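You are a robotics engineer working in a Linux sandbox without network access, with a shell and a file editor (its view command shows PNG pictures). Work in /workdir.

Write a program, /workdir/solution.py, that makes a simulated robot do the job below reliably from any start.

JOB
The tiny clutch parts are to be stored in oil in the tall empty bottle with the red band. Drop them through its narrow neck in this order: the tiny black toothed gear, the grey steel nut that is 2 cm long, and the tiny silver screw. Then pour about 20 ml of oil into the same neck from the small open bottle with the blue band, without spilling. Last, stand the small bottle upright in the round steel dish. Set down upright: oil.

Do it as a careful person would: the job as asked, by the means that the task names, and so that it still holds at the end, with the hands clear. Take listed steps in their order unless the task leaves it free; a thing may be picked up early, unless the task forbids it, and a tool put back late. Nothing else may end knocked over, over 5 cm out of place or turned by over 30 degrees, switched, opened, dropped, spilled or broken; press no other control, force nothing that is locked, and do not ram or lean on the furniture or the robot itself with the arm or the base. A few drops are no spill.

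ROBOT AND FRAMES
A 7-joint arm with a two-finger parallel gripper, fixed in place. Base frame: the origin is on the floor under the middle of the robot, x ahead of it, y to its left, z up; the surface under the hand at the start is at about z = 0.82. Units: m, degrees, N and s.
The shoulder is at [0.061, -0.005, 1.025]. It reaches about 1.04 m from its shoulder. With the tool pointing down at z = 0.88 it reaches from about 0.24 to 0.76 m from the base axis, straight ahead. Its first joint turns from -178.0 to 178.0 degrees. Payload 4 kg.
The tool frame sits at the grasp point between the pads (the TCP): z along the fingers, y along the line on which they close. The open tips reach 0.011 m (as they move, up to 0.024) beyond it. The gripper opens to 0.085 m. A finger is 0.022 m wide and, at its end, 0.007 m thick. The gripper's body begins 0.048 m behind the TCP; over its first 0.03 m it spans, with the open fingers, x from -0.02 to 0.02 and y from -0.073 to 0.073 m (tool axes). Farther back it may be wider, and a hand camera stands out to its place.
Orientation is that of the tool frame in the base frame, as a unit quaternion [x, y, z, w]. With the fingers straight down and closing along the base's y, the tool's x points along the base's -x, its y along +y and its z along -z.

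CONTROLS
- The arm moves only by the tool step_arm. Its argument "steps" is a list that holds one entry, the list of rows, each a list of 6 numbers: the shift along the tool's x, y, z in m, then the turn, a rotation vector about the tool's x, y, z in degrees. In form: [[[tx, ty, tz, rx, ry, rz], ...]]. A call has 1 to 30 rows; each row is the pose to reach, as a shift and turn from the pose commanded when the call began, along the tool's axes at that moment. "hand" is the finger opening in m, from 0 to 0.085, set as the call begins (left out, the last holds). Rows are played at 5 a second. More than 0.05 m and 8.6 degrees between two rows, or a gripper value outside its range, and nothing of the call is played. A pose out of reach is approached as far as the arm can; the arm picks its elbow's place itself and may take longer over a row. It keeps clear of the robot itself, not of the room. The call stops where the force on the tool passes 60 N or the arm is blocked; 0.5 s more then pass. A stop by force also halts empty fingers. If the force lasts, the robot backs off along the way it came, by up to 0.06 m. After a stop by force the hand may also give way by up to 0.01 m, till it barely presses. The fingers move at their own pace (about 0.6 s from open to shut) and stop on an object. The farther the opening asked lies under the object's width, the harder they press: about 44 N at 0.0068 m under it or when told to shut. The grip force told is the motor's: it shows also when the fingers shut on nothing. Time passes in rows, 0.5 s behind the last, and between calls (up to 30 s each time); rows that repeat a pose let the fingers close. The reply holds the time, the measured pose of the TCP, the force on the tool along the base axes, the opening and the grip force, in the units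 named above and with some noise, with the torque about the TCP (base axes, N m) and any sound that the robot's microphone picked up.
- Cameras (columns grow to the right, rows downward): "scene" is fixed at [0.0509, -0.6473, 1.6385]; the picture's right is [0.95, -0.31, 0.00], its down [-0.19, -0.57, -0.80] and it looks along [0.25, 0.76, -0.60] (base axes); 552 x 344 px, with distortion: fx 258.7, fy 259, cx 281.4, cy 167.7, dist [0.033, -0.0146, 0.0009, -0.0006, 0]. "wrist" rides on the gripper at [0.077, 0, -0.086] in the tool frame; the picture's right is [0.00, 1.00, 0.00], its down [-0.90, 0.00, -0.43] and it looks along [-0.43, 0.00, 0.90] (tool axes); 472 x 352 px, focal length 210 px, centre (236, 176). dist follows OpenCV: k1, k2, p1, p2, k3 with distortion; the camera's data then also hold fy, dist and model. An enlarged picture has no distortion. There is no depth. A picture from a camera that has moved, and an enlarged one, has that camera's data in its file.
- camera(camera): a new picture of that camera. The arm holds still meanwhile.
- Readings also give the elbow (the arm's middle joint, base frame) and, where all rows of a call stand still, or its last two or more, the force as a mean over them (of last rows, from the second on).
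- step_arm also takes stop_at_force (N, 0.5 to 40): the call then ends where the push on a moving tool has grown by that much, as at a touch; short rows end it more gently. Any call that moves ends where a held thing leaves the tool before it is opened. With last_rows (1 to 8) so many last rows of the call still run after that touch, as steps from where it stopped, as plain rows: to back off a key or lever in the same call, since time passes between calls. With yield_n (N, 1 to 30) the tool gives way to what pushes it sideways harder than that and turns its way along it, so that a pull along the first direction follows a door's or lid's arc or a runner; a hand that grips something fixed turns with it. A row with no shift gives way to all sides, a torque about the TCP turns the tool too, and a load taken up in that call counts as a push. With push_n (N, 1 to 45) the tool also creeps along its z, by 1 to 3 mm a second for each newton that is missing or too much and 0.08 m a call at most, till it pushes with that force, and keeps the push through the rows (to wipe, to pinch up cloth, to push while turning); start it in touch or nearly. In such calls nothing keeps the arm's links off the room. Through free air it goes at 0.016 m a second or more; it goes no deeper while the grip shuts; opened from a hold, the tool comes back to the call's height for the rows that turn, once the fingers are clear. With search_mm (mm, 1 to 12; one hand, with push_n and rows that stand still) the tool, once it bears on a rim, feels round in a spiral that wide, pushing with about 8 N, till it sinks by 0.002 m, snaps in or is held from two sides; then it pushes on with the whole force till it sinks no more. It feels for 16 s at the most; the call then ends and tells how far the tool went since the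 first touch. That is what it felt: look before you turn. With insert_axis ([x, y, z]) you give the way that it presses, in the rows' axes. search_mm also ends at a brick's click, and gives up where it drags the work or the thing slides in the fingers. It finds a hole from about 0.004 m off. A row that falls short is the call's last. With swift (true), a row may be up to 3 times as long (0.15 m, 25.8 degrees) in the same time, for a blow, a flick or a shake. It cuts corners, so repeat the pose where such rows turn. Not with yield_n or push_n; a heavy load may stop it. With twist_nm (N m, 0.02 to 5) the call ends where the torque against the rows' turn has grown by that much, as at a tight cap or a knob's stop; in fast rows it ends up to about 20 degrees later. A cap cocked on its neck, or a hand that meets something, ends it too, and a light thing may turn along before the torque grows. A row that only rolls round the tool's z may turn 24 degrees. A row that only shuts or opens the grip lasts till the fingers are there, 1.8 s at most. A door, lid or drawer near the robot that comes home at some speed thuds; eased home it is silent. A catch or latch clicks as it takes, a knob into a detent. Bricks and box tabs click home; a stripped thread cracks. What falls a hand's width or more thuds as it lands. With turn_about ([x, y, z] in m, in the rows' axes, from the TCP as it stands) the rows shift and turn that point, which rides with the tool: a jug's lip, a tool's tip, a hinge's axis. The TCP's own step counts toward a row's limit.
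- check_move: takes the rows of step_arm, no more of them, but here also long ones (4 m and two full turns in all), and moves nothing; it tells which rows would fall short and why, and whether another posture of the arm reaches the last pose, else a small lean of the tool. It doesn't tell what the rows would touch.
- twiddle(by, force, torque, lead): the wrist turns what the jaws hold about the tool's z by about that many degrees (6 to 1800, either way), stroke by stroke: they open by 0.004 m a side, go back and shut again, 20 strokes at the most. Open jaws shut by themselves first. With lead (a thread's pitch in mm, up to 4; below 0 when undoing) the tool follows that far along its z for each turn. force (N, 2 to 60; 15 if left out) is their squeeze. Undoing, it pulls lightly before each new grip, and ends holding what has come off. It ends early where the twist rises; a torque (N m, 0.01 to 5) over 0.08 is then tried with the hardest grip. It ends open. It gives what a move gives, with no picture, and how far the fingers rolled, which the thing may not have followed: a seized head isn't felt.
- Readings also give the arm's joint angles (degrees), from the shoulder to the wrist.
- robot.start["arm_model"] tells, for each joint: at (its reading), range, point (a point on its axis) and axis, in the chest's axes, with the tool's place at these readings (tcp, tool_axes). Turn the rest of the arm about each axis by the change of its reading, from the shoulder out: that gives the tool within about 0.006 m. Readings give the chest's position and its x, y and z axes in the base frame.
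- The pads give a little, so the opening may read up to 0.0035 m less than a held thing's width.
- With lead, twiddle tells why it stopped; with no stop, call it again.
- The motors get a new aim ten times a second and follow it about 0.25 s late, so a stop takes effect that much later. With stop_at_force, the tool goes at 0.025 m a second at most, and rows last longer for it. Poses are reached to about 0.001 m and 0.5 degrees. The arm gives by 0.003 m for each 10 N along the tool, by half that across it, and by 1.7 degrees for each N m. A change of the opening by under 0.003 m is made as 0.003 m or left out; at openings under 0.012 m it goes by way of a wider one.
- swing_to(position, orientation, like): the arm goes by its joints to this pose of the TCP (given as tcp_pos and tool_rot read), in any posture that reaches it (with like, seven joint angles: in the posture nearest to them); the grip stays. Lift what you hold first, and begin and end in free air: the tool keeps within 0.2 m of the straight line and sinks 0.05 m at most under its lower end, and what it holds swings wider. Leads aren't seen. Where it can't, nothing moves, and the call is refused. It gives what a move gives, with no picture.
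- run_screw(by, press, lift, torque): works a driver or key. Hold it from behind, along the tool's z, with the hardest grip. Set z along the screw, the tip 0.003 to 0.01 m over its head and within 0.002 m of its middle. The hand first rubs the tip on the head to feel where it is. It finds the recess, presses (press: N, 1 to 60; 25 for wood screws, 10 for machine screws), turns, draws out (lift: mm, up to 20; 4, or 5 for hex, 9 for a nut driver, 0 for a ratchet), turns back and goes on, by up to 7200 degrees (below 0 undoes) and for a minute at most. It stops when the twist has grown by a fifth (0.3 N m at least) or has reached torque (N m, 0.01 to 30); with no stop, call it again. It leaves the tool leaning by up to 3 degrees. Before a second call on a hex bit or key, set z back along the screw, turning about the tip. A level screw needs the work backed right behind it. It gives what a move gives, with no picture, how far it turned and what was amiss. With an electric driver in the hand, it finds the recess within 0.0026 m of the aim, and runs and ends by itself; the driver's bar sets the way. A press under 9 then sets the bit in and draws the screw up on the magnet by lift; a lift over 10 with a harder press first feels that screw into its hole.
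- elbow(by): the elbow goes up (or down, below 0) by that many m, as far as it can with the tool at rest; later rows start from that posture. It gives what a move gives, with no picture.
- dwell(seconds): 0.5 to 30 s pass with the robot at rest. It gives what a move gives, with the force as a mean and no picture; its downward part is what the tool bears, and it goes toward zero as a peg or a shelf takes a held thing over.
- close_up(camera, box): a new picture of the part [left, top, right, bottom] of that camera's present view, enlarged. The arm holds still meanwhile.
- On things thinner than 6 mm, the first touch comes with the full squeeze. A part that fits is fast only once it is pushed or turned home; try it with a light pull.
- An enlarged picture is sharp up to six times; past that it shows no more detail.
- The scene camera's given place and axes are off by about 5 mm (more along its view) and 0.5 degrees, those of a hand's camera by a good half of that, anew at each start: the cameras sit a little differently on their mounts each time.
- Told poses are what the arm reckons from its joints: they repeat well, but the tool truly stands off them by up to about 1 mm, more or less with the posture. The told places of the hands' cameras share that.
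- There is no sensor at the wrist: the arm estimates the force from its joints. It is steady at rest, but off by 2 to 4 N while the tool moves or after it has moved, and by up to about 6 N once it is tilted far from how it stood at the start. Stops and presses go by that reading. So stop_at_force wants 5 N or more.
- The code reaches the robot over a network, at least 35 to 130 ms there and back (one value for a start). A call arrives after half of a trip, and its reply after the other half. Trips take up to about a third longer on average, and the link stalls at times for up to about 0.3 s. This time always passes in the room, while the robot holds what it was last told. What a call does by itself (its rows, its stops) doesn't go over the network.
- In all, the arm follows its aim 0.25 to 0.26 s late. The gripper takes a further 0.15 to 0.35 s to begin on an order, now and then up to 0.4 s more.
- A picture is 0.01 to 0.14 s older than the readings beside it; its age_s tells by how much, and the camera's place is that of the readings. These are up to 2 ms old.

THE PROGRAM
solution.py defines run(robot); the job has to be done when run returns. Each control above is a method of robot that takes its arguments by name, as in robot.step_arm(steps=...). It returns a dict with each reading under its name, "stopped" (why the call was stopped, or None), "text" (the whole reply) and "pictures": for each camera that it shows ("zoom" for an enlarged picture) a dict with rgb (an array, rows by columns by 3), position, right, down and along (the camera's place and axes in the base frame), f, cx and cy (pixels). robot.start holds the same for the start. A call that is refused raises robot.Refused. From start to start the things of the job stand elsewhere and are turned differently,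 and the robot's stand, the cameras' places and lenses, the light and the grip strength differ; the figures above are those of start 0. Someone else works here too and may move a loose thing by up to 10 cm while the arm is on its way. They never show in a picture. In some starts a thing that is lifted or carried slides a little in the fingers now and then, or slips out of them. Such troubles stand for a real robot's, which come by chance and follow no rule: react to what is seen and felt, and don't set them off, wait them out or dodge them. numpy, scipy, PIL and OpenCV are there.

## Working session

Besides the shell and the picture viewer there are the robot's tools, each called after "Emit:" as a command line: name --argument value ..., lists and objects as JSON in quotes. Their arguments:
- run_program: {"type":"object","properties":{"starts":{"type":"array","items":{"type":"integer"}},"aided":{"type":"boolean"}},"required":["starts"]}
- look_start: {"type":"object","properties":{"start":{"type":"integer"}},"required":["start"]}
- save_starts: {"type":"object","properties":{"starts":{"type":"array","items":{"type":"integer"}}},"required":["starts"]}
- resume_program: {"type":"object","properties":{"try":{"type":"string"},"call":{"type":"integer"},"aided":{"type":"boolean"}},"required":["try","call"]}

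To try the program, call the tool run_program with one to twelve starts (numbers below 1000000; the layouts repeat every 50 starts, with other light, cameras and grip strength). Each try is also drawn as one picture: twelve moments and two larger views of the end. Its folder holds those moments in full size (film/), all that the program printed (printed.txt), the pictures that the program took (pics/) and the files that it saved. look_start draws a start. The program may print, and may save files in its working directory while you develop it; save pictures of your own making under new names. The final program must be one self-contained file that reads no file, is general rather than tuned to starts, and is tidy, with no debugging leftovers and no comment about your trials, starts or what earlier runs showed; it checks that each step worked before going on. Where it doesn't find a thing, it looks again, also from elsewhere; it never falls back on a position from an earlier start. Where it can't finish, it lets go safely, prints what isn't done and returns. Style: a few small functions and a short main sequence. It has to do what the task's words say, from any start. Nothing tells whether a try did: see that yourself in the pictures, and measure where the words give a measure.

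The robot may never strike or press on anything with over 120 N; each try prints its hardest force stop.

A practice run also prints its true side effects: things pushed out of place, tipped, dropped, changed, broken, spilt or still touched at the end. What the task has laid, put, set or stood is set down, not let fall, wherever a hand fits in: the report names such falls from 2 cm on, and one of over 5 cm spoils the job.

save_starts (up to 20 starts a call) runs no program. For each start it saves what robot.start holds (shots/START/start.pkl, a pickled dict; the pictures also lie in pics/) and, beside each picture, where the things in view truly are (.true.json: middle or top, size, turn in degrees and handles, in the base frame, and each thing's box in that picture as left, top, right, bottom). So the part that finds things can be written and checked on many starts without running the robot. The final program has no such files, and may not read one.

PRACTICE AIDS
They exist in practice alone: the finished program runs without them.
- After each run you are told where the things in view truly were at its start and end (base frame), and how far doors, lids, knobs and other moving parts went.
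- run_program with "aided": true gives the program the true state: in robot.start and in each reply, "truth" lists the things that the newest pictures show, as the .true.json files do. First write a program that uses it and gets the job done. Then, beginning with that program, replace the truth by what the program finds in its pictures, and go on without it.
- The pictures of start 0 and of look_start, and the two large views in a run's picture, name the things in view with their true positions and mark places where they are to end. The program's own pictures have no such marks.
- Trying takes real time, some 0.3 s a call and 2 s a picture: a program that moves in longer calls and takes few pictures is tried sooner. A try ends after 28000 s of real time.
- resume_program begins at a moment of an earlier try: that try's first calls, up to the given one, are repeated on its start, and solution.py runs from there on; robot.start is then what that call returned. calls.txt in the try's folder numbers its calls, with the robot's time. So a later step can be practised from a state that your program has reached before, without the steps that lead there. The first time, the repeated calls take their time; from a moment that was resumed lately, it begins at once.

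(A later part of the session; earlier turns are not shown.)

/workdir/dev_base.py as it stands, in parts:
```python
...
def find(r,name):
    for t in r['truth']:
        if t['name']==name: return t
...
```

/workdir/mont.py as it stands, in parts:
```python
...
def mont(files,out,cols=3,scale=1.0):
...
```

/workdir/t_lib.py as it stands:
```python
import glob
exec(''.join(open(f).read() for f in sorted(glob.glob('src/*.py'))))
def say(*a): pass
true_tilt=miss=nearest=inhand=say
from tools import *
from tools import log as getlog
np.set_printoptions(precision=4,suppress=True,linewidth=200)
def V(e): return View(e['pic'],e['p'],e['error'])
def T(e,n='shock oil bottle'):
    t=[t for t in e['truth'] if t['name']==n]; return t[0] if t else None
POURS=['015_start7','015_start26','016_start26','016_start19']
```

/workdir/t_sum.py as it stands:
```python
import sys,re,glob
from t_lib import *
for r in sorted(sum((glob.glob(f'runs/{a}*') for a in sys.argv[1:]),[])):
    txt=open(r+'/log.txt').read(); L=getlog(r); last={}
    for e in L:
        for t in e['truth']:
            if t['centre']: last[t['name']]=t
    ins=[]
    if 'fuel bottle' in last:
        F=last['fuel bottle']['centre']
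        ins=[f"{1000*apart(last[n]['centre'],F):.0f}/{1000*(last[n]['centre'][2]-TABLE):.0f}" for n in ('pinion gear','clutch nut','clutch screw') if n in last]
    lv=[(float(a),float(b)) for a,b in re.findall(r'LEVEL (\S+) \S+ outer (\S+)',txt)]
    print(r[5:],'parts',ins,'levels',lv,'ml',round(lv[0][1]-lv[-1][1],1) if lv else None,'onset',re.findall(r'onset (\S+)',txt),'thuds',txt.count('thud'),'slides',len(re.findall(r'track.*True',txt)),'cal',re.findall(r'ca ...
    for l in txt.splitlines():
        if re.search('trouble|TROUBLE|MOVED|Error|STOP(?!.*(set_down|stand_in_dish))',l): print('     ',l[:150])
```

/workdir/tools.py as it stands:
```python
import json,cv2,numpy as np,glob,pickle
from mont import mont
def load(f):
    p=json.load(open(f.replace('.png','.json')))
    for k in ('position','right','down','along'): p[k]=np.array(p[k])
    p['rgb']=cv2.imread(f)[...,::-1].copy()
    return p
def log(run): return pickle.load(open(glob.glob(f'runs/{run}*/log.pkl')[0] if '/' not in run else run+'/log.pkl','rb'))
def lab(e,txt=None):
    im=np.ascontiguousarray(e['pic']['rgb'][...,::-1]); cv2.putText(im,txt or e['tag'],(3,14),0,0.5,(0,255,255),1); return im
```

Emit:
run_program --starts '[28,2,5,22,23,111,112,113,116,117,118,119]' --aided true

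```text
start 28: the program ran to its end; ended at 386 s after 306 calls; force stops 0; side effects: none; picture: runs/031_start28/film.png
truly, at the start (base frame, m): fuel bottle middle [0.403, -0.119, 0.904], turned 55.0 degrees; shock oil bottle middle [0.496, 0.15, 0.864], turned -20.0 degrees; steel parts dish middle [0.547, -0.102, 0.832], turned 26.0 degrees
truly, at the end (base frame, m): fuel bottle middle [0.403, -0.119, 0.904], turned 55.0 degrees; shock oil bottle middle [0.548, -0.103, 0.868], turned -52.0 degrees; steel parts dish middle [0.547, -0.102, 0.832], turned 26.0 degrees; nitro engine middle [0.702, -0.087, 0.865], turned -110.0 degrees; clutch shoe middle [0.667, 0.096, 0.822], turned -51.0 degrees; clutch shoe middle [0.669, 0.122, 0.822], turned -54.0 degrees; rear foam wheel middle [0.759, 0.054, 0.85], turned -57.0 degrees; clutch bell middle [0.722, 0.108, 0.833], turned -90.0 degrees; flywheel middle [0.695, 0.146, 0.826], turned -54.0 degrees; exhaust coupler middle [0.681, 0.183, 0.833], turned -90.0 degrees; exhaust coupler middle [0.668, 0.2, 0.833], turned -90.0 degrees; exhaust coupler middle [0.655, 0.215, 0.833], turned -90.0 degrees; battery box lid middle [0.718, 0.21, 0.86], turned -57.0 degrees; front foam wheel middle [0.616, 0.273, 0.85], turned -57.0 degrees
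truly, parts that move: rear belt pulley turns from 0 (shut) to 360 (open) degrees: 1.9 at the start, 1.9 to 1.9 on the way, 1.9 at the end; front belt pulley turns from 0 (shut) to 360 (open) degrees: 1.4 at the start, 1.4 to 1.4 on the way, 1.4 at the end; rear left suspension arm turns from 0 (shut) to 4 (open) degrees: -0 at the start, -0 to -0 on the way, -0 at the end; front left suspension arm turns from 0 (shut) to 4 (open) degrees: -0 at the start, -0 to -0 on the way, -0 at the end; tank lid turns from 0 (shut) to 85 (open) degrees: -0 at the start, -0 to -0 on the way, -0 at the end; bench scale tare button slides from 0 (shut) to 2 (open) mm: -0 at the start, -0 to -0 on the way, -0 at the end; front left steering knuckle turns from -18 (shut) to 18 (open) degrees: -0 at the start, -0 to -0 on the way, -0 at the end; front left tie rod turns from -20 (shut) to 20 (open) degrees: 0 at the start, 0 to 0 on the way, 0 at the end

start 2: the program ran to its end; ended at 484 s after 360 calls; force stops 0; side effects: none; picture: runs/031_start2/film.png
truly, at the start (base frame, m): fuel bottle middle [0.506, -0.175, 0.904], turned 87.0 degrees; shock oil bottle middle [0.515, 0.304, 0.864], turned 9.0 degrees; steel parts dish middle [0.577, -0.294, 0.832], turned -14.0 degrees
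truly, at the end (base frame, m): fuel bottle middle [0.506, -0.175, 0.904], turned 87.0 degrees; clutch nut middle [0.507, -0.154, 0.834], turned 170.0 degrees; shock oil bottle middle [0.576, -0.293, 0.868], turned -51.0 degrees; steel parts dish middle [0.577, -0.294, 0.832], turned -14.0 degrees; nitro engine middle [0.702, -0.087, 0.865], turned -110.0 degrees; bench scale tare button middle [0.694, -0.42, 0.839], slid to -0.0 (shut 0.0, open 0.002); bench scale middle [0.78, -0.365, 0.829], turned -90.0 degrees; shop rag middle [0.663, -0.567, 0.823], its own corners [[0.558, -0.469, 0.823], [0.563, -0.666, 0.823], [0.761, -0.662, 0.824], [0.757, -0.465, 0.823]], 100% lying open; tyre sander switch middle [0.916, -0.325, 0.888], slid to 0.0 (shut 0.0, open 0.012); rear foam wheel middle [0.759, 0.054, 0.85], turned -57.0 degrees
truly, parts that move: bench scale tare button slides from 0 (shut) to 2 (open) mm: -0 at the start, -0 to -0 on the way, -0 at the end; rear left suspension arm turns from 0 (shut) to 4 (open) degrees: -0 at the start, -0 to -0 on the way, -0 at the end; rear belt pulley turns from 0 (shut) to 360 (open) degrees: 1.9 at the start, 1.9 to 1.9 on the way, 1.9 at the end; front left suspension arm turns from 0 (shut) to 4 (open) degrees: -0 at the start, -0 to -0 on the way, -0 at the end; tank lid turns from 0 (shut) to 85 (open) degrees: -0 at the start, -0 to -0 on the way, -0 at the end; front right suspension arm turns from 0 (shut) to 4 (open) degrees: -0 at the start, -0 to -0 on the way, -0 at the end; tyre sander switch slides from 0 (shut) to 12 (open) mm: 0 at the start, 0 to 0 on the way, 0 at the end; front belt pulley turns from 0 (shut) to 360 (open) degrees: 1.4 at the start, 1.4 to 1.4 on the way, 1.4 at the end

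start 5: the program ran to its end; ended at 386 s after 288 calls; force stops 0; side effects: none; picture: runs/031_start5/film.png
truly, at the start (base frame, m): fuel bottle middle [0.385, -0.138, 0.904], turned -173.0 degrees; shock oil bottle middle [0.439, 0.208, 0.864], turned -44.0 degrees; steel parts dish middle [0.56, -0.159, 0.832], turned -2.0 degrees
truly, at the end (base frame, m): fuel bottle middle [0.385, -0.139, 0.904], turned -173.0 degrees; shock oil bottle middle [0.56, -0.159, 0.868], turned -87.0 degrees; steel parts dish middle [0.56, -0.159, 0.832], turned -2.0 degrees; nitro engine middle [0.702, -0.137, 0.865], turned -110.0 degrees; clutch shoe middle [0.667, 0.046, 0.822], turned -51.0 degrees; thrust ring middle [0.692, 0.034, 0.821], turned -90.0 degrees; cup washer middle [0.683, 0.051, 0.821], turned -90.0 degrees; clutch shoe middle [0.669, 0.072, 0.822], turned -54.0 degrees; rear foam wheel middle [0.759, 0.004, 0.85], turned -57.0 degrees; clutch bell middle [0.722, 0.058, 0.833], turned -90.0 degrees; flywheel middle [0.695, 0.096, 0.826], turned -54.0 degrees; rear belt pulley middle [0.767, 0.057, 0.852], turned to 1.9 degrees (shut 0.0, open 360.0); exhaust coupler middle [0.681, 0.133, 0.833], turned -90.0 degrees; rear left suspension arm middle [0.783, 0.021, 0.839], turned to -0.0 degrees (shut 0.0, open 4.0); exhaust coupler middle [0.667, 0.15, 0.833], turned -90.0 degrees; exhaust coupler middle [0.655, 0.165, 0.833], turned -90.0 degrees
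truly, parts that move: front belt pulley turns from 0 (shut) to 360 (open) degrees: 1.4 at the start, 1.4 to 1.4 on the way, 1.4 at the end; rear belt pulley turns from 0 (shut) to 360 (open) degrees: 1.9 at the start, 1.9 to 1.9 on the way, 1.9 at the end; front left suspension arm turns from 0 (shut) to 4 (open) degrees: -0 at the start, -0 to -0 on the way, -0 at the end; tank lid turns from 0 (shut) to 85 (open) degrees: -0 at the start, -0 to -0 on the way, -0 at the end; front right suspension arm turns from 0 (shut) to 4 (open) degrees: -0 at the start, -0 to -0 on the way, -0 at the end; rear left suspension arm turns from 0 (shut) to 4 (open) degrees: -0 at the start, -0 to -0 on the way, -0 at the end; front left steering knuckle turns from -18 (shut) to 18 (open) degrees: -0 at the start, -0 to -0 on the way, -0 at the end; front left tie rod turns from -20 (shut) to 20 (open) degrees: 0 at the start, 0 to 0 on the way, 0 at the end

start 22: the program ran to its end; ended at 440 s after 332 calls; force stops 0; side effects: none; picture: runs/031_start22/film.png
truly, at the start (base frame, m): fuel bottle middle [0.519, -0.031, 0.904], turned -173.0 degrees; clutch nut middle [0.669, 0.104, 0.83], turned -80.0 degrees; shock oil bottle middle [0.314, 0.006, 0.864], turned 54.0 degrees; steel parts dish middle [0.564, -0.385, 0.832], turned -48.0 degrees
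truly, at the end (base frame, m): fuel bottle middle [0.519, -0.031, 0.904], turned -173.0 degrees; shock oil bottle middle [0.564, -0.385, 0.868], turned 43.0 degrees; steel parts dish middle [0.564, -0.385, 0.832], turned -48.0 degrees; nitro engine middle [0.702, -0.137, 0.865], turned -110.0 degrees; bench scale middle [0.78, -0.415, 0.829], turned -90.0 degrees; shop rag middle [0.662, -0.617, 0.823], its own corners [[0.558, -0.519, 0.823], [0.563, -0.716, 0.823], [0.761, -0.712, 0.824], [0.756, -0.515, 0.823]], 100% lying open
truly, parts that move: rear belt pulley turns from 0 (shut) to 360 (open) degrees: 1.9 at the start, 1.9 to 1.9 on the way, 1.9 at the end; front left suspension arm turns from 0 (shut) to 4 (open) degrees: -0 at the start, -0 to -0 on the way, -0 at the end; rear left suspension arm turns from 0 (shut) to 4 (open) degrees: -0 at the start, -0 to -0 on the way, -0 at the end; spur gear turns from 0 (shut) to 360 (open) degrees: 1.9 at the start, 1.9 to 1.9 on the way, 1.9 at the end; bench scale tare button slides from 0 (shut) to 2 (open) mm: -0 at the start, -0 to -0 on the way, -0 at the end; front right suspension arm turns from 0 (shut) to 4 (open) degrees: -0 at the start, -0 to -0 on the way, -0 at the end; front right steering knuckle turns from -18 (shut) to 18 (open) degrees: -0 at the start, -0 to -0 on the way, -0 at the end; front left steering knuckle turns from -18 (shut) to 18 (open) degrees: -0 at the start, -0 to -0 on the way, -0 at the end

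start 23: the program ran to its end; ended at 375 s after 298 calls; force stops 0; side effects: none; picture: runs/031_start23/film.png
truly, at the start (base frame, m): fuel bottle middle [0.317, 0.024, 0.904], turned -16.0 degrees; shock oil bottle middle [0.516, 0.248, 0.864], turned 165.0 degrees; steel parts dish middle [0.566, -0.208, 0.832], turned -75.0 degrees; front foam wheel middle [0.616, 0.173, 0.85], turned -57.0 degrees; front left suspension arm middle [0.652, 0.189, 0.841], turned to -0.0 degrees (shut 0.0, open 4.0)
truly, at the end (base frame, m): fuel bottle middle [0.317, 0.024, 0.904], turned -16.0 degrees; shock oil bottle middle [0.567, -0.21, 0.868], turned 109.0 degrees; steel parts dish middle [0.566, -0.208, 0.832], turned -75.0 degrees; nitro engine middle [0.702, -0.187, 0.865], turned -110.0 degrees; clutch shoe middle [0.667, -0.004, 0.822], turned -51.0 degrees; thrust ring middle [0.692, -0.016, 0.821], turned -90.0 degrees; cup washer middle [0.683, 0.001, 0.821], turned -90.0 degrees; clutch shoe middle [0.669, 0.022, 0.822], turned -54.0 degrees; rear foam wheel middle [0.759, -0.046, 0.85], turned -57.0 degrees; clutch bell middle [0.722, 0.008, 0.833], turned -90.0 degrees; flywheel middle [0.695, 0.046, 0.826], turned -54.0 degrees; exhaust coupler middle [0.681, 0.083, 0.833], turned -90.0 degrees; exhaust coupler middle [0.667, 0.1, 0.833], turned -90.0 degrees; exhaust coupler middle [0.655, 0.115, 0.833], turned -90.0 degrees; battery box lid middle [0.717, 0.11, 0.86], turned -57.0 degrees; front foam wheel middle [0.616, 0.173, 0.85], turned -57.0 degrees
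truly, parts that move: front left suspension arm turns from 0 (shut) to 4 (open) degrees: -0 at the start, -0 to -0 on the way, -0 at the end; front belt pulley turns from 0 (shut) to 360 (open) degrees: 1.4 at the start, 1.4 to 1.4 on the way, 1.4 at the end; tank lid turns from 0 (shut) to 85 (open) degrees: -0 at the start, -0 to -0 on the way, -0 at the end; brake lever turns from 0 (shut) to 25 (open) degrees: -0 at the start, -0 to -0 on the way, -0 at the end; rear belt pulley turns from 0 (shut) to 360 (open) degrees: 1.9 at the start, 1.9 to 1.9 on the way, 1.9 at the end; front left steering knuckle turns from -18 (shut) to 18 (open) degrees: -0 at the start, -0 to -0 on the way, -0 at the end; front left tie rod turns from -20 (shut) to 20 (open) degrees: 0 at the start, 0 to 0 on the way, 0 at the end; front right suspension arm turns from 0 (shut) to 4 (open) degrees: -0 at the start, -0 to -0 on the way, -0 at the end

start 111: the program ran to its end; ended at 407 s after 299 calls; force stops 0; side effects: none; picture: runs/031_start111/film.png
truly, at the start (base frame, m): fuel bottle middle [0.488, -0.168, 0.904], turned 96.0 degrees; shock oil bottle middle [0.403, 0.164, 0.864], turned 30.0 degrees; steel parts dish middle [0.519, -0.348, 0.832], turned -153.0 degrees; front foam wheel middle [0.566, 0.173, 0.85], turned -57.0 degrees; exhaust coupler middle [0.605, 0.115, 0.833], turned -90.0 degrees; exhaust coupler middle [0.617, 0.1, 0.833], turned -90.0 degrees; clutch shoe middle [0.617, -0.004, 0.822], turned -51.0 degrees; clutch shoe middle [0.619, 0.022, 0.822], turned -54.0 degrees
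truly, at the end (base frame, m): fuel bottle middle [0.488, -0.168, 0.904], turned 96.0 degrees; shock oil bottle middle [0.518, -0.348, 0.868], turned 78.0 degrees; steel parts dish middle [0.519, -0.348, 0.832], turned -153.0 degrees; nitro engine middle [0.652, -0.187, 0.865], turned -110.0 degrees; bench scale middle [0.73, -0.465, 0.829], turned -90.0 degrees; clutch shoe middle [0.617, -0.004, 0.822], turned -51.0 degrees; rear foam wheel middle [0.709, -0.046, 0.85], turned -57.0 degrees; thrust ring middle [0.642, -0.016, 0.821], turned -90.0 degrees; clutch shoe middle [0.619, 0.022, 0.822], turned -54.0 degrees; clutch bell middle [0.672, 0.008, 0.833], turned -90.0 degrees; rear left suspension arm middle [0.733, -0.029, 0.839], turned to -0.0 degrees (shut 0.0, open 4.0)
truly, parts that move: rear belt pulley turns from 0 (shut) to 360 (open) degrees: 1.9 at the start, 1.9 to 1.9 on the way, 1.9 at the end; rear left suspension arm turns from 0 (shut) to 4 (open) degrees: -0 at the start, -0 to -0 on the way, -0 at the end; front belt pulley turns from 0 (shut) to 360 (open) degrees: 1.4 at the start, 1.4 to 1.4 on the way, 1.4 at the end; bench scale tare button slides from 0 (shut) to 2 (open) mm: -0 at the start, -0 to -0 on the way, -0 at the end; front left suspension arm turns from 0 (shut) to 4 (open) degrees: -0 at the start, -0 to -0 on the way, -0 at the end; tank lid turns from 0 (shut) to 85 (open) degrees: -0 at the start, -0 to -0 on the way, -0 at the end; front right suspension arm turns from 0 (shut) to 4 (open) degrees: -0 at the start, -0 to -0 on the way, -0 at the end; brake lever turns from 0 (shut) to 25 (open) degrees: -0 at the start, -0 to -0 on the way, -0 at the end

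start 112: the program ran to its end; ended at 387 s after 284 calls; force stops 0; side effects: none; picture: runs/031_start112/film.png
truly, at the start (base frame, m): fuel bottle middle [0.352, 0.08, 0.904], turned -107.0 degrees; shock oil bottle middle [0.412, 0.254, 0.864], turned 12.0 degrees; steel parts dish middle [0.569, -0.237, 0.832], turned 176.0 degrees; front foam wheel middle [0.616, 0.223, 0.85], turned -57.0 degrees; front left suspension arm middle [0.652, 0.239, 0.841], turned to -0.0 degrees (shut 0.0, open 4.0); exhaust coupler middle [0.655, 0.165, 0.833], turned -90.0 degrees; front belt pulley middle [0.671, 0.187, 0.842], turned to 1.4 degrees (shut 0.0, open 360.0); exhaust coupler middle [0.667, 0.15, 0.833], turned -90.0 degrees; exhaust coupler middle [0.681, 0.133, 0.833], turned -90.0 degrees; battery box lid middle [0.718, 0.16, 0.86], turned -57.0 degrees
truly, at the end (base frame, m): fuel bottle middle [0.352, 0.079, 0.904], turned -107.0 degrees; shock oil bottle middle [0.569, -0.237, 0.868], turned -49.0 degrees; steel parts dish middle [0.569, -0.237, 0.832], turned 176.0 degrees; nitro engine middle [0.702, -0.137, 0.865], turned -110.0 degrees; clutch shoe middle [0.667, 0.046, 0.822], turned -51.0 degrees; thrust ring middle [0.692, 0.034, 0.821], turned -90.0 degrees; rear foam wheel middle [0.759, 0.004, 0.85], turned -57.0 degrees; cup washer middle [0.683, 0.051, 0.821], turned -90.0 degrees; clutch shoe middle [0.669, 0.072, 0.822], turned -54.0 degrees; clutch bell middle [0.722, 0.058, 0.833], turned -90.0 degrees; bench scale middle [0.78, -0.415, 0.829], turned -90.0 degrees; rear left suspension arm middle [0.783, 0.021, 0.839], turned to -0.0 degrees (shut 0.0, open 4.0); rear belt pulley middle [0.767,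 0.057, 0.852], turned to 1.9 degrees (shut 0.0, open 360.0); flywheel middle [0.695, 0.096, 0.826], turned -54.0 degrees; exhaust coupler middle [0.681, 0.133, 0.833], turned -90.0 degrees; exhaust coupler middle [0.667, 0.15, 0.833], turned -90.0 degrees
truly, parts that move: front left suspension arm turns from 0 (shut) to 4 (open) degrees: -0 at the start, -0 to -0 on the way, -0 at the end; front belt pulley turns from 0 (shut) to 360 (open) degrees: 1.4 at the start, 1.4 to 1.4 on the way, 1.4 at the end; rear belt pulley turns from 0 (shut) to 360 (open) degrees: 1.9 at the start, 1.9 to 1.9 on the way, 1.9 at the end; rear left suspension arm turns from 0 (shut) to 4 (open) degrees: -0 at the start, -0 to -0 on the way, -0 at the end; brake lever turns from 0 (shut) to 25 (open) degrees: -0 at the start, -0 to -0 on the way, -0 at the end; front right suspension arm turns from 0 (shut) to 4 (open) degrees: -0 at the start, -0 to -0 on the way, -0 at the end; tank lid turns from 0 (shut) to 85 (open) degrees: -0 at the start, -0 to -0 on the way, -0 at the end; front left tie rod turns from -20 (shut) to 20 (open) degrees: 0 at the start, 0 to 0 on the way, 0 at the end

start 113: the program ran to its end; ended at 478 s after 334 calls; force stops 0; side effects: none; picture: runs/031_start113/film.png
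truly, at the start (base frame, m): fuel bottle middle [0.418, -0.019, 0.904], turned 91.0 degrees; shock oil bottle middle [0.521, 0.064, 0.864], turned 102.0 degrees; steel parts dish middle [0.591, -0.271, 0.832], turned -46.0 degrees
truly, at the end (base frame, m): fuel bottle middle [0.418, -0.019, 0.904], turned 91.0 degrees; shock oil bottle middle [0.591, -0.27, 0.868], turned 67.0 degrees; steel parts dish middle [0.591, -0.271, 0.832], turned -46.0 degrees; nitro engine middle [0.752, -0.187, 0.865], turned -110.0 degrees; clutch shoe middle [0.717, -0.004, 0.822], turned -51.0 degrees; thrust ring middle [0.742, -0.016, 0.821], turned -90.0 degrees; cup washer middle [0.733, 0.001, 0.821], turned -90.0 degrees; clutch shoe middle [0.719, 0.022, 0.822], turned -54.0 degrees; rear foam wheel middle [0.809, -0.046, 0.85], turned -57.0 degrees; clutch bell middle [0.772, 0.008, 0.833], turned -90.0 degrees; flywheel middle [0.745, 0.046, 0.826], turned -54.0 degrees; rear left suspension arm middle [0.833, -0.029, 0.839], turned to -0.0 degrees (shut 0.0, open 4.0); rear belt pulley middle [0.817, 0.007, 0.852], turned to 1.9 degrees (shut 0.0, open 360.0); bench scale middle [0.83, -0.465, 0.829], turned -90.0 degrees; exhaust coupler middle [0.717, 0.1, 0.833], turned -90.0 degrees
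truly, parts that move: front belt pulley turns from 0 (shut) to 360 (open) degrees: 1.4 at the start, 1.4 to 1.4 on the way, 1.4 at the end; front left suspension arm turns from 0 (shut) to 4 (open) degrees: -0 at the start, -0 to -0 on the way, -0 at the end; tank lid turns from 0 (shut) to 85 (open) degrees: -0 at the start, -0 to -0 on the way, -0 at the end; rear belt pulley turns from 0 (shut) to 360 (open) degrees: 1.9 at the start, 1.9 to 1.9 on the way, 1.9 at the end; front left steering knuckle turns from -18 (shut) to 18 (open) degrees: -0 at the start, -0 to -0 on the way, -0 at the end; rear left suspension arm turns from 0 (shut) to 4 (open) degrees: -0 at the start, -0 to -0 on the way, -0 at the end; front right suspension arm turns from 0 (shut) to 4 (open) degrees: -0 at the start, -0 to -0 on the way, -0 at the end; front right steering knuckle turns from -18 (shut) to 18 (open) degrees: -0 at the start, -0 to -0 on the way, -0 at the end

start 116: the program ran to its end; ended at 509 s after 364 calls; force stops 0; side effects: none; picture: runs/031_start116/film.png
truly, at the start (base frame, m): fuel bottle middle [0.374, 0.027, 0.904], turned 27.0 degrees; shock oil bottle middle [0.434, 0.261, 0.864], turned 89.0 degrees; steel parts dish middle [0.55, -0.272, 0.832], turned 55.0 degrees; front foam wheel middle [0.616, 0.273, 0.85], turned -57.0 degrees
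truly, at the end (base frame, m): fuel bottle middle [0.374, 0.027, 0.904], turned 27.0 degrees; shock oil bottle middle [0.559, -0.252, 0.868], turned 24.0 degrees; steel parts dish middle [0.55, -0.272, 0.832], turned 55.0 degrees
truly, parts that move: front belt pulley turns from 0 (shut) to 360 (open) degrees: 1.4 at the start, 1.4 to 1.4 on the way, 1.4 at the end; front left suspension arm turns from 0 (shut) to 4 (open) degrees: -0 at the start, -0 to -0 on the way, -0 at the end; rear belt pulley turns from 0 (shut) to 360 (open) degrees: 1.9 at the start, 1.9 to 1.9 on the way, 1.9 at the end; rear left suspension arm turns from 0 (shut) to 4 (open) degrees: -0 at the start, -0 to -0 on the way, -0 at the end; tank lid turns from 0 (shut) to 85 (open) degrees: -0 at the start, -0 to -0 on the way, -0 at the end; front right suspension arm turns from 0 (shut) to 4 (open) degrees: -0 at the start, -0 to -0 on the way, -0 at the end; bench scale tare button slides from 0 (shut) to 2 (open) mm: -0 at the start, -0 to -0 on the way, -0 at the end; tyre sander switch slides from 0 (shut) to 12 (open) mm: 0 at the start, 0 to 0 on the way, 0 at the end
Stopped, as there is no room for the hand beside the oil bottle. Not done: stand the oil bottle in the dish.

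start 117: the program ran to its end; ended at 381 s after 282 calls; force stops 0; side effects: none; picture: runs/031_start117/film.png
truly, at the start (base frame, m): fuel bottle middle [0.499, -0.183, 0.904], turned 166.0 degrees; shock oil bottle middle [0.423, 0.351, 0.864], turned -15.0 degrees; steel parts dish middle [0.568, -0.371, 0.832], turned 113.0 degrees; front foam wheel middle [0.616, 0.223, 0.85], turned -57.0 degrees
truly, at the end (base frame, m): fuel bottle middle [0.499, -0.183, 0.904], turned 166.0 degrees; shock oil bottle middle [0.566, -0.372, 0.868], turned -106.0 degrees; steel parts dish middle [0.568, -0.371, 0.832], turned 113.0 degrees; bench scale tare button middle [0.694, -0.47, 0.839], slid to -0.0 (shut 0.0, open 0.002); nitro engine middle [0.702, -0.137, 0.865], turned -110.0 degrees; bench scale middle [0.78, -0.415, 0.829], turned -90.0 degrees; shop rag middle [0.663, -0.617, 0.823], its own corners [[0.558, -0.519, 0.823], [0.563, -0.716, 0.823], [0.761, -0.712, 0.824], [0.757, -0.515, 0.823]], 100% lying open; tyre sander switch middle [0.916, -0.375, 0.888], slid to 0.0 (shut 0.0, open 0.012)
truly, parts that move: rear belt pulley turns from 0 (shut) to 360 (open) degrees: 1.9 at the start, 1.9 to 1.9 on the way, 1.9 at the end; rear left suspension arm turns from 0 (shut) to 4 (open) degrees: -0 at the start, -0 to -0 on the way, -0 at the end; brake lever turns from 0 (shut) to 25 (open) degrees: -0 at the start, -0 to -0 on the way, -0 at the end; bench scale tare button slides from 0 (shut) to 2 (open) mm: -0 at the start, -0 to -0 on the way, -0 at the end; front belt pulley turns from 0 (shut) to 360 (open) degrees: 1.4 at the start, 1.4 to 1.4 on the way, 1.4 at the end; front left suspension arm turns from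 0 (shut) to 4 (open) degrees: -0 at the start, -0 to -0 on the way, -0 at the end; front right suspension arm turns from 0 (shut) to 4 (open) degrees: -0 at the start, -0 to -0 on the way, -0 at the end; front right steering knuckle turns from -18 (shut) to 18 (open) degrees: -0 at the start, -0 to -0 on the way, -0 at the end

start 118: the program ran to its end; ended at 390 s after 299 calls; force stops 0; side effects: none; picture: runs/031_start118/film.png
truly, at the start (base frame, m): fuel bottle middle [0.436, -0.22, 0.904], turned 96.0 degrees; shock oil bottle middle [0.446, 0.184, 0.864], turned 118.0 degrees; steel parts dish middle [0.548, -0.158, 0.832], turned -85.0 degrees
truly, at the end (base frame, m): fuel bottle middle [0.437, -0.219, 0.904], turned 96.0 degrees; clutch nut middle [0.441, -0.205, 0.828], turned 139.0 degrees; shock oil bottle middle [0.548, -0.158, 0.868], turned 75.0 degrees; steel parts dish middle [0.548, -0.158, 0.832], turned -85.0 degrees; nitro engine middle [0.702, -0.137, 0.865], turned -110.0 degrees; clutch shoe middle [0.667, 0.046, 0.822], turned -51.0 degrees; thrust ring middle [0.692, 0.034, 0.821], turned -90.0 degrees; cup washer middle [0.683, 0.051, 0.821], turned -90.0 degrees; clutch shoe middle [0.669, 0.073, 0.822], turned -54.0 degrees; rear foam wheel middle [0.759, 0.004, 0.85], turned -57.0 degrees; clutch bell middle [0.722, 0.058, 0.833], turned -90.0 degrees; flywheel middle [0.695, 0.097, 0.826], turned -54.0 degrees; exhaust coupler middle [0.681, 0.133, 0.833], turned -90.0 degrees; rear belt pulley middle [0.767, 0.058, 0.852], turned to 1.9 degrees (shut 0.0, open 360.0); rear left suspension arm middle [0.783, 0.021, 0.839], turned to -0.0 degrees (shut 0.0, open 4.0); battery box lid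 middle [0.717, 0.161, 0.86], turned -57.0 degrees
truly, parts that move: rear belt pulley turns from 0 (shut) to 360 (open) degrees: 1.9 at the start, 1.9 to 1.9 on the way, 1.9 at the end; rear left suspension arm turns from 0 (shut) to 4 (open) degrees: -0 at the start, -0 to -0 on the way, -0 at the end; tank lid turns from 0 (shut) to 85 (open) degrees: -0 at the start, -0 to -0 on the way, -0 at the end; bench scale tare button slides from 0 (shut) to 2 (open) mm: -0 at the start, -0 to -0 on the way, -0 at the end; front left suspension arm turns from 0 (shut) to 4 (open) degrees: -0 at the start, -0 to -0 on the way, -0 at the end; front belt pulley turns from 0 (shut) to 360 (open) degrees: 1.4 at the start, 1.4 to 1.4 on the way, 1.4 at the end; front left steering knuckle turns from -18 (shut) to 18 (open) degrees: -0 at the start, -0 to -0 on the way, -0 at the end; front left tie rod turns from -20 (shut) to 20 (open) degrees: 0 at the start, 0 to 0 on the way, 0 at the end

start 119: the program ran to its end; ended at 363 s after 270 calls; force stops 0; side effects: none; picture: runs/031_start119/film.png
truly, at the start (base frame, m): fuel bottle middle [0.325, -0.114, 0.904], turned -145.0 degrees; shock oil bottle middle [0.445, 0.24, 0.864], turned 162.0 degrees; steel parts dish middle [0.528, -0.27, 0.832], turned -21.0 degrees
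truly, at the end (base frame, m): fuel bottle middle [0.325, -0.115, 0.904], turned -145.0 degrees; shock oil bottle middle [0.528, -0.271, 0.868], turned 100.0 degrees; steel parts dish middle [0.528, -0.27, 0.832], turned -21.0 degrees; nitro engine middle [0.652, -0.137, 0.865], turned -110.0 degrees; bench scale middle [0.73, -0.415, 0.829], turned -90.0 degrees; clutch shoe middle [0.617, 0.046, 0.822], turned -51.0 degrees; thrust ring middle [0.642, 0.034, 0.821], turned -90.0 degrees; rear foam wheel middle [0.709, 0.004, 0.85], turned -57.0 degrees; cup washer middle [0.633, 0.051, 0.821], turned -90.0 degrees; clutch shoe middle [0.619, 0.072, 0.822], turned -54.0 degrees; clutch bell middle [0.672, 0.058, 0.833], turned -90.0 degrees; rear left suspension arm middle [0.733, 0.021, 0.839], turned to -0.0 degrees (shut 0.0, open 4.0); rear belt pulley middle [0.717, 0.057, 0.852], turned to 1.9 degrees (shut 0.0, open 360.0); flywheel middle [0.645, 0.096, 0.826], turned -54.0 degrees
truly, parts that move: front belt pulley turns from 0 (shut) to 360 (open) degrees: 1.4 at the start, 1.4 to 1.4 on the way, 1.4 at the end; rear belt pulley turns from 0 (shut) to 360 (open) degrees: 1.9 at the start, 1.9 to 1.9 on the way, 1.9 at the end; front left suspension arm turns from 0 (shut) to 4 (open) degrees: -0 at the start, -0 to -0 on the way, -0 at the end; tank lid turns from 0 (shut) to 85 (open) degrees: -0 at the start, -0 to -0 on the way, -0 at the end; front right suspension arm turns from 0 (shut) to 4 (open) degrees: -0 at the start, -0 to -0 on the way, -0 at the end; rear left suspension arm turns from 0 (shut) to 4 (open) degrees: -0 at the start, -0 to -0 on the way, -0 at the end; brake lever turns from 0 (shut) to 25 (open) degrees: -0 at the start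, -0 to -0 on the way, -0 at the end; bench scale tare button slides from 0 (shut) to 2 (open) mm: -0 at the start, -0 to -0 on the way, -0 at the end
```

```bash
cd /workdir && python t_sum.py 031
```

```text
031_start111 parts ['1/8', '13/14', '9/6'] levels [(42.25, 42.25), (24.25, 24.25)] ml 18.0 onset ['81'] thuds 3 slides 0 cal ['0.1242 6'] end 299 407.3
031_start112 parts ['4/8', '19/8', '18/6'] levels [(43.5, 43.5), (24.0, 24.0)] ml 19.5 onset ['81'] thuds 3 slides 0 cal ['0.1262 6'] end 284 386.4
        MOVED 146 pinion gear [0.352, 0.079, 0.828] [0.348, 0.077, 0.828]
031_start113 parts ['1/8', '24/14', '23/6'] levels [(47.75, 47.75), (29.25, 29.25)] ml 18.5 onset ['78'] thuds 3 slides 0 cal ['0.1017 6'] end 334 477.4
        trouble the screw was not caught
031_start116 parts ['1/8', '13/8', '23/6'] levels [(48.25, 48.25), (28.5, 35.0)] ml 13.2 onset ['78'] thuds 3 slides 4 cal ['0.1398 6'] end 364 509.1
      TROUBLE the oil bottle does not stand in the dish
      TROUBLE there is no room for the hand beside the oil bottle
      TROUBLE there is no room for the hand beside the oil bottle
      TROUBLE there is no room for the hand beside the oil bottle
031_start117 parts ['1/8', '18/8', '24/6'] levels [(50.75, 50.75), (31.0, 31.0)] ml 19.8 onset ['77'] thuds 3 slides 1 cal ['0.09827 6'] end 282 381.4
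031_start118 parts ['5/8', '15/8', '8/8'] levels [(40.25, 40.25), (22.75, 22.75)] ml 17.5 onset ['83'] thuds 2 slides 0 cal ['0.1225 6'] end 299 390.1
        MOVED 88 clutch nut [0.669, 0.105, 0.83] [0.621, 0.122, 0.83]
031_start119 parts ['4/8', '16/8', '22/6'] levels [(51.75, 51.75), (32.75, 32.75)] ml 19.0 onset ['77'] thuds 3 slides 0 cal ['0.09664 6'] end 270 362.5
        MOVED 106 pinion gear [0.326, -0.114, 0.828] [0.326, -0.111, 0.828]
031_start2 parts ['0/8', '21/14', '2/15'] levels [(42.0, 42.0), (22.5, 22.5)] ml 19.5 onset ['82'] thuds 4 slides 1 cal ['0.1277 6'] end 360 484.2
        MOVED 106 clutch nut [0.669, 0.155, 0.83] [0.614, 0.17, 0.83]
        STOP 163 play<travel<drop<store_part stopped in row 17: the held thing left the tool; the commanded pose is [0.5538, -0.076, 1.0584]
        trouble what the fingers held slipped out
        MOVED 165 clutch screw [0.58, 0.166, 0.822] [0.553, -0.036, 0.822]
        trouble the screw was not caught
031_start22 parts ['8/8', '16/8', '24/6'] levels [(41.75, 41.75), (20.5, 20.5)] ml 21.2 onset ['83'] thuds 3 slides 3 cal ['0.09363 6'] end 332 439.8
        MOVED 128 pinion gear [0.519, -0.031, 0.828] [0.513, -0.026, 0.828]
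        MOVED 189 shock oil bottle [0.314, 0.006, 0.864] [0.314, 0.012, 0.866]
      TROUBLE the oil bottle does not stay in the hand as it was taken
        STOP 191 play<let_go<attempt stopped in row 6: the force on the tool changed by as much as was aske [0.3154, -0.0056, 0.88]
        MOVED 199 shock oil bottle [0.314, 0.012, 0.866] [0.315, 0.005, 0.864]
031_start23 parts ['0/8', '1/23', '11/6'] levels [(40.25, 40.25), (20.25, 20.25)] ml 20.0 onset ['84'] thuds 3 slides 1 cal ['0.1189 6'] end 298 375.2
        MOVED 84 clutch nut [0.669, 0.054, 0.83] [0.616, 0.073, 0.83]
031_start28 parts ['6/8', '16/8', '7/6'] levels [(39.5, 39.5), (20.75, 20.75)] ml 18.8 onset ['83'] thuds 3 slides 0 cal ['0.1285 6'] end 306 385.6
        MOVED 120 pinion gear [0.403, -0.119, 0.828] [0.404, -0.113, 0.828]
031_start5 parts ['1/8', '21/8', '12/8'] levels [(51.5, 51.5), (34.0, 34.0)] ml 17.5 onset ['76'] thuds 3 slides 1 cal ['0.1332 6'] end 288 386
```

```bash
cd /workdir && sed -n '/STEP pour/,$p' runs/031_start116/log.txt | cut -c1-170 | awk '!/blue/' | awk 'NR<12 || /True|TROUB|STEP|side|set|sight|LEVEL|STOP|onset/ || NR>48' | head -70; python - <<'E'
from t_lib import *
L=getlog('runs/031_start116')
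ims=[lab(e,f"{e['n']} {e['tag'][:28]}") for e in L if 'stand_in' in e['tag']][:9]
mont(ims,'m.png',3,0.8)
for e in L:
    if 'stand_in' in e['tag']: print(e['n'],T(e) and (T(e)['centre'],T(e)['tilt']))
E
```

```text
STEP pour the oil 327.2
  sight tall bottle 1 [1.0064] 90 [ 0.5 -0.3] 0.5
  sight oil bottle 1 [1.0081] 90 [0.5 0.1] -0.1
  side 0.1477 -55
  sight oil bottle 1 [1.0081 0.3573] 90 [-0.3  0.2] -0
  gripped bottle 0.0368 30.7
  track 90 [-0.8236  0.1518 -0.4169] [ 27.2742   0.0369 -24.0253] 40 False tilt 0.02381 0
  track 90 [ 0.0005 -0.1687 -0.0224] [ 27.2742   0.0369 -24.0253] 40 False tilt 0.1018 0
  sight tall bottle 1 [0.8575] 62 [0.  0.4] 1.1
  track 90 [ 0.0534 -0.1222 -0.0811] [ 27.2742   0.0369 -24.0253] 40 False tilt 0.08268 0
  track 90 [ 0.0313  0.1412 -0.106 ] [ 27.2742   0.0369 -24.0253] 40 False tilt -0.09739 0
LEVEL 48.25 0.03568 outer 48.25
  track 90 [-0.1192  0.1644  1.2097] [ 27.4384   0.0866 -22.9538] 38 True tilt 22.04 22
  sight tall bottle 1 [0.8706] 64 [0.5 0.1] 0.5
  sight tall bottle 1 [0.928] 76 [ 0.3 -0.3] 0.1
  sight tall bottle 1 [0.8945] 83 [ 0.3 -0.5] -0.2
  onset 78 90.86
  track 67 [-0.1242 -0.0465  0.1669] [ 27.4384   0.0866 -22.9538] 38 False tilt 88.8 89
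  track 67 [-0.1691  0.0408  0.1275] [ 27.4384   0.0866 -22.9538] 38 False tilt 90.01 90
  track 68 [-0.1755 -0.0402  0.1374] [ 27.4384   0.0866 -22.9538] 38 False tilt 90.82 91
  track 69 [-0.1242 -0.0389  0.2123] [ 27.4384   0.0866 -22.9538] 38 False tilt 90.67 91
  track 69 [-0.1311  0.0121  0.1758] [ 27.4384   0.0866 -22.9538] 38 False tilt 91.16 91
  track 70 [-0.1516 -0.0525  0.16  ] [ 27.4384   0.0866 -22.9538] 38 False tilt 91.02 91
  track 71 [-0.1722 -0.0414  0.144 ] [ 27.4384   0.0866 -22.9538] 38 False tilt 90.64 90
  track 89 [-0.1321 -0.0465  0.1208] [ 27.4384   0.0866 -22.9538] 38 False tilt 80.02 80
  track 87 [-0.1244 -0.0334  0.1344] [ 27.4384   0.0866 -22.9538] 38 False tilt 80.02 80
  track 90 [ 2.0855 -0.0528  2.4439] [ 30.3008   0.1054 -21.3284] 33.5 True tilt 4.282 4
  track 90 [-0.2467 -0.1384  1.4643] [ 30.4472   0.1151 -20.1958] 31.5 True tilt 2.048 2
LEVEL 28.5 0.01301 outer 35
STEP stand the oil bottle in the dish 420.1
  no sight dish []
  sight dish 1 [0.6041] 0 [ 8.9 21.5] 0
  side 0.07662 -55
  track 87 [-0.5249  0.1542  2.723 ] [ 31.3502   0.1474 -19.2176] 26 True tilt 5.699 5
  side 0.06545 -55
  track 90 [-0.323  -0.1178  0.2616] [ 31.3502   0.1474 -19.2176] 26 False tilt 0.08267 0
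  side 0.06545 -55
  STOP 334 play<stand_in_dish<attempt stopped in row 7: the force on the tool changed by as much as was aske [0.5589, -0.2548, 0.8597]
  set [-0.6377 -0.7991  0.6018] stopped in row 7: the force on the tool changed by as much as was asked; the commanded pose now lies on the row's line, as far along as th
  sight oil bottle 1 [1.0076] 90 [-0.1 -0.2] 2.5
  sight dish 1 [0.8154] 0 [-0.1 -0.5] 0
TROUBLE the oil bottle does not stand in the dish
  sight dish 1 [0.7936] 0 [ 0.9 -0.5] 0
  sight oil bottle 1 [1.0078] 90 [-0.  -0.2] 2.2
  side -0.0035 -55
TROUBLE there is no room for the hand beside the oil bottle
  sight dish 1 [0.8027] 0 [ 0.9 -0.5] 0
  sight oil bottle 1 [1.0076] 90 [0.  0.1] 2.4
  side -0.0035 -55
TROUBLE there is no room for the hand beside the oil bottle
  sight dish 1 [0.8034] 0 [ 0.9 -0.5] 0
  sight oil bottle 1 [1.0077] 90 [0.2 0.2] 2.2
  side -0.0035 -55
TROUBLE there is no room for the hand beside the oil bottle
end 364 509.1
316 ([0.562, -0.111, 1.08], 0)
317 ([0.562, -0.111, 1.08], 0)
319 ([0.561, -0.112, 1.079], 1)
321 ([0.449, -0.146, 1.078], 1)
323 ([0.602, -0.32, 1.079], 1)
325 ([0.558, 0.088, 1.078], 1)
327 ([0.74, -0.112, 1.079], 0)
329 ([0.561, -0.11, 1.079], 5)
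331 ([0.559, -0.25, 0.938], 5)
333 ([0.559, -0.252, 0.879], 0)
339 ([0.559, -0.252, 0.868], 0)
341 ([0.559, -0.252, 0.868], 0)
346 ([0.559, -0.252, 0.868], 0)
348 ([0.559, -0.252, 0.868], 0)
353 ([0.559, -0.252, 0.868], 0)
355 ([0.559, -0.252, 0.868], 0)
360 ([0.559, -0.252, 0.868], 0)
362 ([0.559, -0.252, 0.868], 0)
```

View /workdir/m.png

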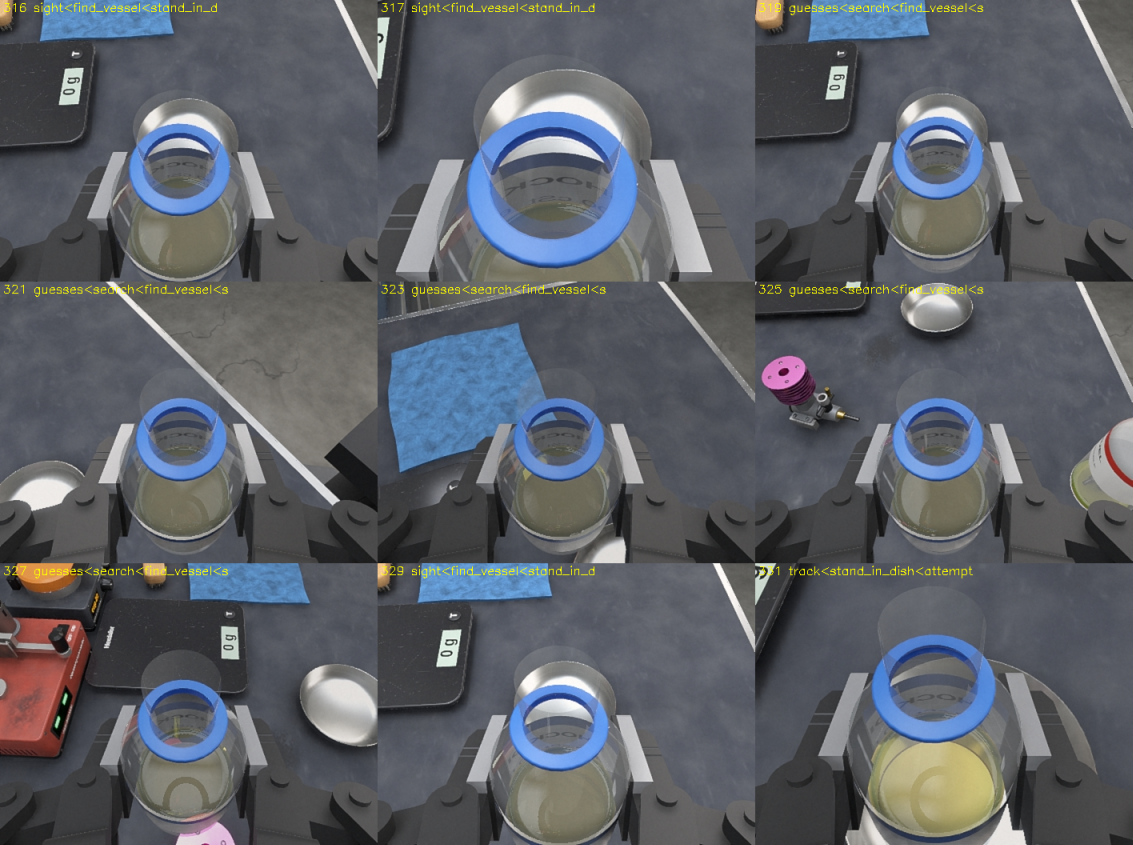

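```bash
cd /workdir && for f in runs/0{22,24,27,31}_*/log.txt; do sed -n '/STEP stand/,$p' $f | grep -m2 "sight dish" | tr '\n' ' ' | cut -c1-110; echo; done | sort | awk 'NR<22'; grep -h "sight dish" runs/0{22,24,27,31}_*/log.txt | sed 's/.*dish [0-9.]* \[//' | cut -c1-4 | sort | uniq -c | head -20
```

```text
      4   no
      1 0.57
      1 0.60
      1 0.67
      3 0.71
      1 0.73
      1 0.75
      4 0.76
      2 0.77
      2 0.78
      3 0.79
      8 0.80
      5 0.81
      3 0.82
      1 0.84
      3 0.85
      2 0.86
      2 0.87
      2 0.88
      3 0.89
```

```bash
cd /workdir && python - <<'E'
import glob,re
for f in sorted(glob.glob('runs/02[247]_*/log.txt')+glob.glob('runs/031_*/log.txt')):
    t=open(f).read(); k=max(t.find('STEP stand'),t.find('STEP set'))
    if k<0: continue
    print(f[5:-8],' | '.join(re.sub(r'\s+',' ',l)[:45] for l in t[k:].splitlines() if 'sight dish' in l))
E
```

```text
022_start10  sight dish 1 [0.8044] 0 [0.1 0. ] 0 |  sight dish 1 [0.9064] 0 [0.1 0. ] 0
022_start11  sight dish 1 [0.7842] 0 [-0.2 -0.4] 0 |  sight dish 1 [0.9616] 0 [ 0.8 -0.4] 0
022_start12  sight dish 1 [0.9741] 0 [1.7 2. ] 0 |  sight dish 1 [0.8759] 0 [ 1.7 -0. ] 0
022_start14  sight dish 1 [0.8194] 0 [ 0.7 -0.4] 0 |  sight dish 1 [0.9615] 0 [-0.3 -0.4] 0
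022_start16  sight dish 1 [0.8216] 0 [-0.4 0.8] 0 |  sight dish 1 [0.9699] 0 [ 0.6 -0.2] 0
022_start17  sight dish 1 [0.8023] 0 [-0. 1.3] 0 |  sight dish 1 [0.9333] 0 [-0. -2.7] 0
022_start18  sight dish 1 [0.9242] 0 [0.4 1.9] 0 |  sight dish 1 [0.937] 0 [ 0.4 -0.1] 0
022_start19  sight dish 1 [0.8236] 0 [2.6 1.2] 0 |  sight dish 1 [0.8266] 0 [0.6 0.2] 0
022_start2  sight dish 1 [0.6759] 0 [-1.2 0.2] 0 |  sight dish 1 [0.9761] 0 [-1.2 0.2] 0
022_start4  sight dish 1 [0.7116] 0 [-0.6 1.1] 0 |  sight dish 1 [0.9111] 0 [-0.6 0.1] 0
022_start5  sight dish 1 [0.804] 0 [0.9 2.1] 0 |  sight dish 1 [0.8445] 0 [0.9 0.1] 0
022_start9  sight dish 1 [0.9083] 0 [0.3 1.2] 0 |  sight dish 1 [0.9639] 0 [0.3 0.2] 0
024_start20  sight dish 1 [0.7664] 0 [-0.5 2.9] 0 |  sight dish 1 [0.9437] 0 [ 0.5 -0.1] 0
024_start21  sight dish 1 [0.9212] 0 [-0.4 0.1] 0 |  sight dish 1 [0.9438] 0 [-0.4 -0.9] 0
024_start23  sight dish 1 [0.8024] 0 [0.3 0.9] 0 |  sight dish 1 [0.9334] 0 [ 0.3 -0.1] 0
024_start24  sight dish 1 [0.8149] 0 [0.5 0.5] 0 |  sight dish 1 [0.9378] 0 [0.5 0.5] 0
024_start25  sight dish 1 [0.8567] 0 [1. 2.1] 0 |  sight dish 1 [0.8179] 0 [1. 0.1] 0
024_start26  sight dish 1 [0.9047] 0 [-1. 0.9] 0 |  sight dish 1 [0.903] 0 [-0. -0.1] 0
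024_start29  sight dish 1 [0.7535] 0 [-0. 0.4] 0 |  sight dish 1 [0.8653] 0 [-1. 0.4] 0
024_start52  sight dish 1 [0.7768] 0 [0.7 2.1] 0 |  sight dish 1 [0.8915] 0 [0.7 0.1] 0
024_start53  sight dish 1 [0.9034] 0 [1.8 1.7] 0 |  sight dish 1 [0.9683] 0 [0.8 0.7] 0
024_start55  sight dish 1 [0.7384] 0 [-1.1 1.2] 0 |  sight dish 1 [0.8849] 0 [-0.1 0.2] 0
024_start72  sight dish 1 [0.7101] 0 [-0.6 -1.1] 0 |  sight dish 1 [0.9684] 0 [ 0.4 -0.1] 0
027_start0  no sight dish [] |  sight dish 1 [0.7103] 0 [0.4 1. ] 0 |  sight dish 1 [0.7937] 0 [0.4 0. ] 0
027_start28  no sight dish [] |  sight dish 1 [0.8581] 0 [1. 0.2] 0 |  sight dish 1 [0.9112] 0 [-0. -0.8] 0
027_start7  no sight dish [] |  sight dish 1 [0.8991] 0 [1.9 2.6] 0 |  sight dish 1 [0.8105] 0 [ 0.9 -0.4] 0
027_start78  sight dish 1 [0.7887] 0 [-0.7 1.3] 0 |  sight dish 1 [0.8771] 0 [0.3 0.3] 0
031_start111  sight dish 1 [0.8075 0.5657] 0 [-2.5 0.4] 0 |  sight dish 1 [0.9261] 0 [-2.5 0.4] 0
031_start112  sight dish 1 [0.7656] 0 [-0.1 -0. ] 0 |  sight dish 1 [0.9754] 0 [-0.1 -0. ] 0
031_start113  sight dish 1 [0.7992] 0 [-1. 1.] 0 |  sight dish 1 [0.8849] 0 [-0. -0.] 0
031_start116  no sight dish [] |  sight dish 1 [0.6041] 0 [ 8.9 21.5] 0 |  sight dish 1 [0.8154] 0 [-0.1 -0.5] 0 |  sight dish 1 [0.7936] 0 [ 0.9 -0.5] 0 |  sight dish 1 [0.8027] 0 [ 0.9 -0.5] 0 |  sight dish 1 [0.8034] 0 [ 0.9 -0.5] 0
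031_start117  sight dish 1 [0.8562] 0 [-0.7 -0.1] 0 |  sight dish 1 [0.9567] 0 [ 0.3 -0.1] 0
031_start118  sight dish 1 [0.91] 0 [0.8 0.8] 0 |  sight dish 1 [0.9221] 0 [ 0.8 -0.2] 0
031_start119  sight dish 1 [0.7635] 0 [-1.1 -1.6] 0 |  sight dish 1 [0.8619] 0 [-0.1 0.4] 0
031_start2  sight dish 1 [0.576] 0 [-1.7 1.2] 0 |  sight dish 1 [0.9242] 0 [-1.7 0.2] 0
031_start22  sight dish 1 [0.7699] 0 [0.3 0.5] 0 |  sight dish 1 [0.9344] 0 [0.3 0.5] 0
031_start23  sight dish 1 [0.9225] 0 [-0.4 -1. ] 0 |  sight dish 1 [0.9176] 0 [-0.4 0. ] 0
031_start28  sight dish 1 [0.8939] 0 [ 0.1 -0.4] 0 |  sight dish 1 [0.938] 0 [ 0.1 -0.4] 0
031_start5  sight dish 1 [0.7751] 0 [0.5 1.6] 0 |  sight dish 1 [0.8049] 0 [ 1.5 -0.4] 0
```

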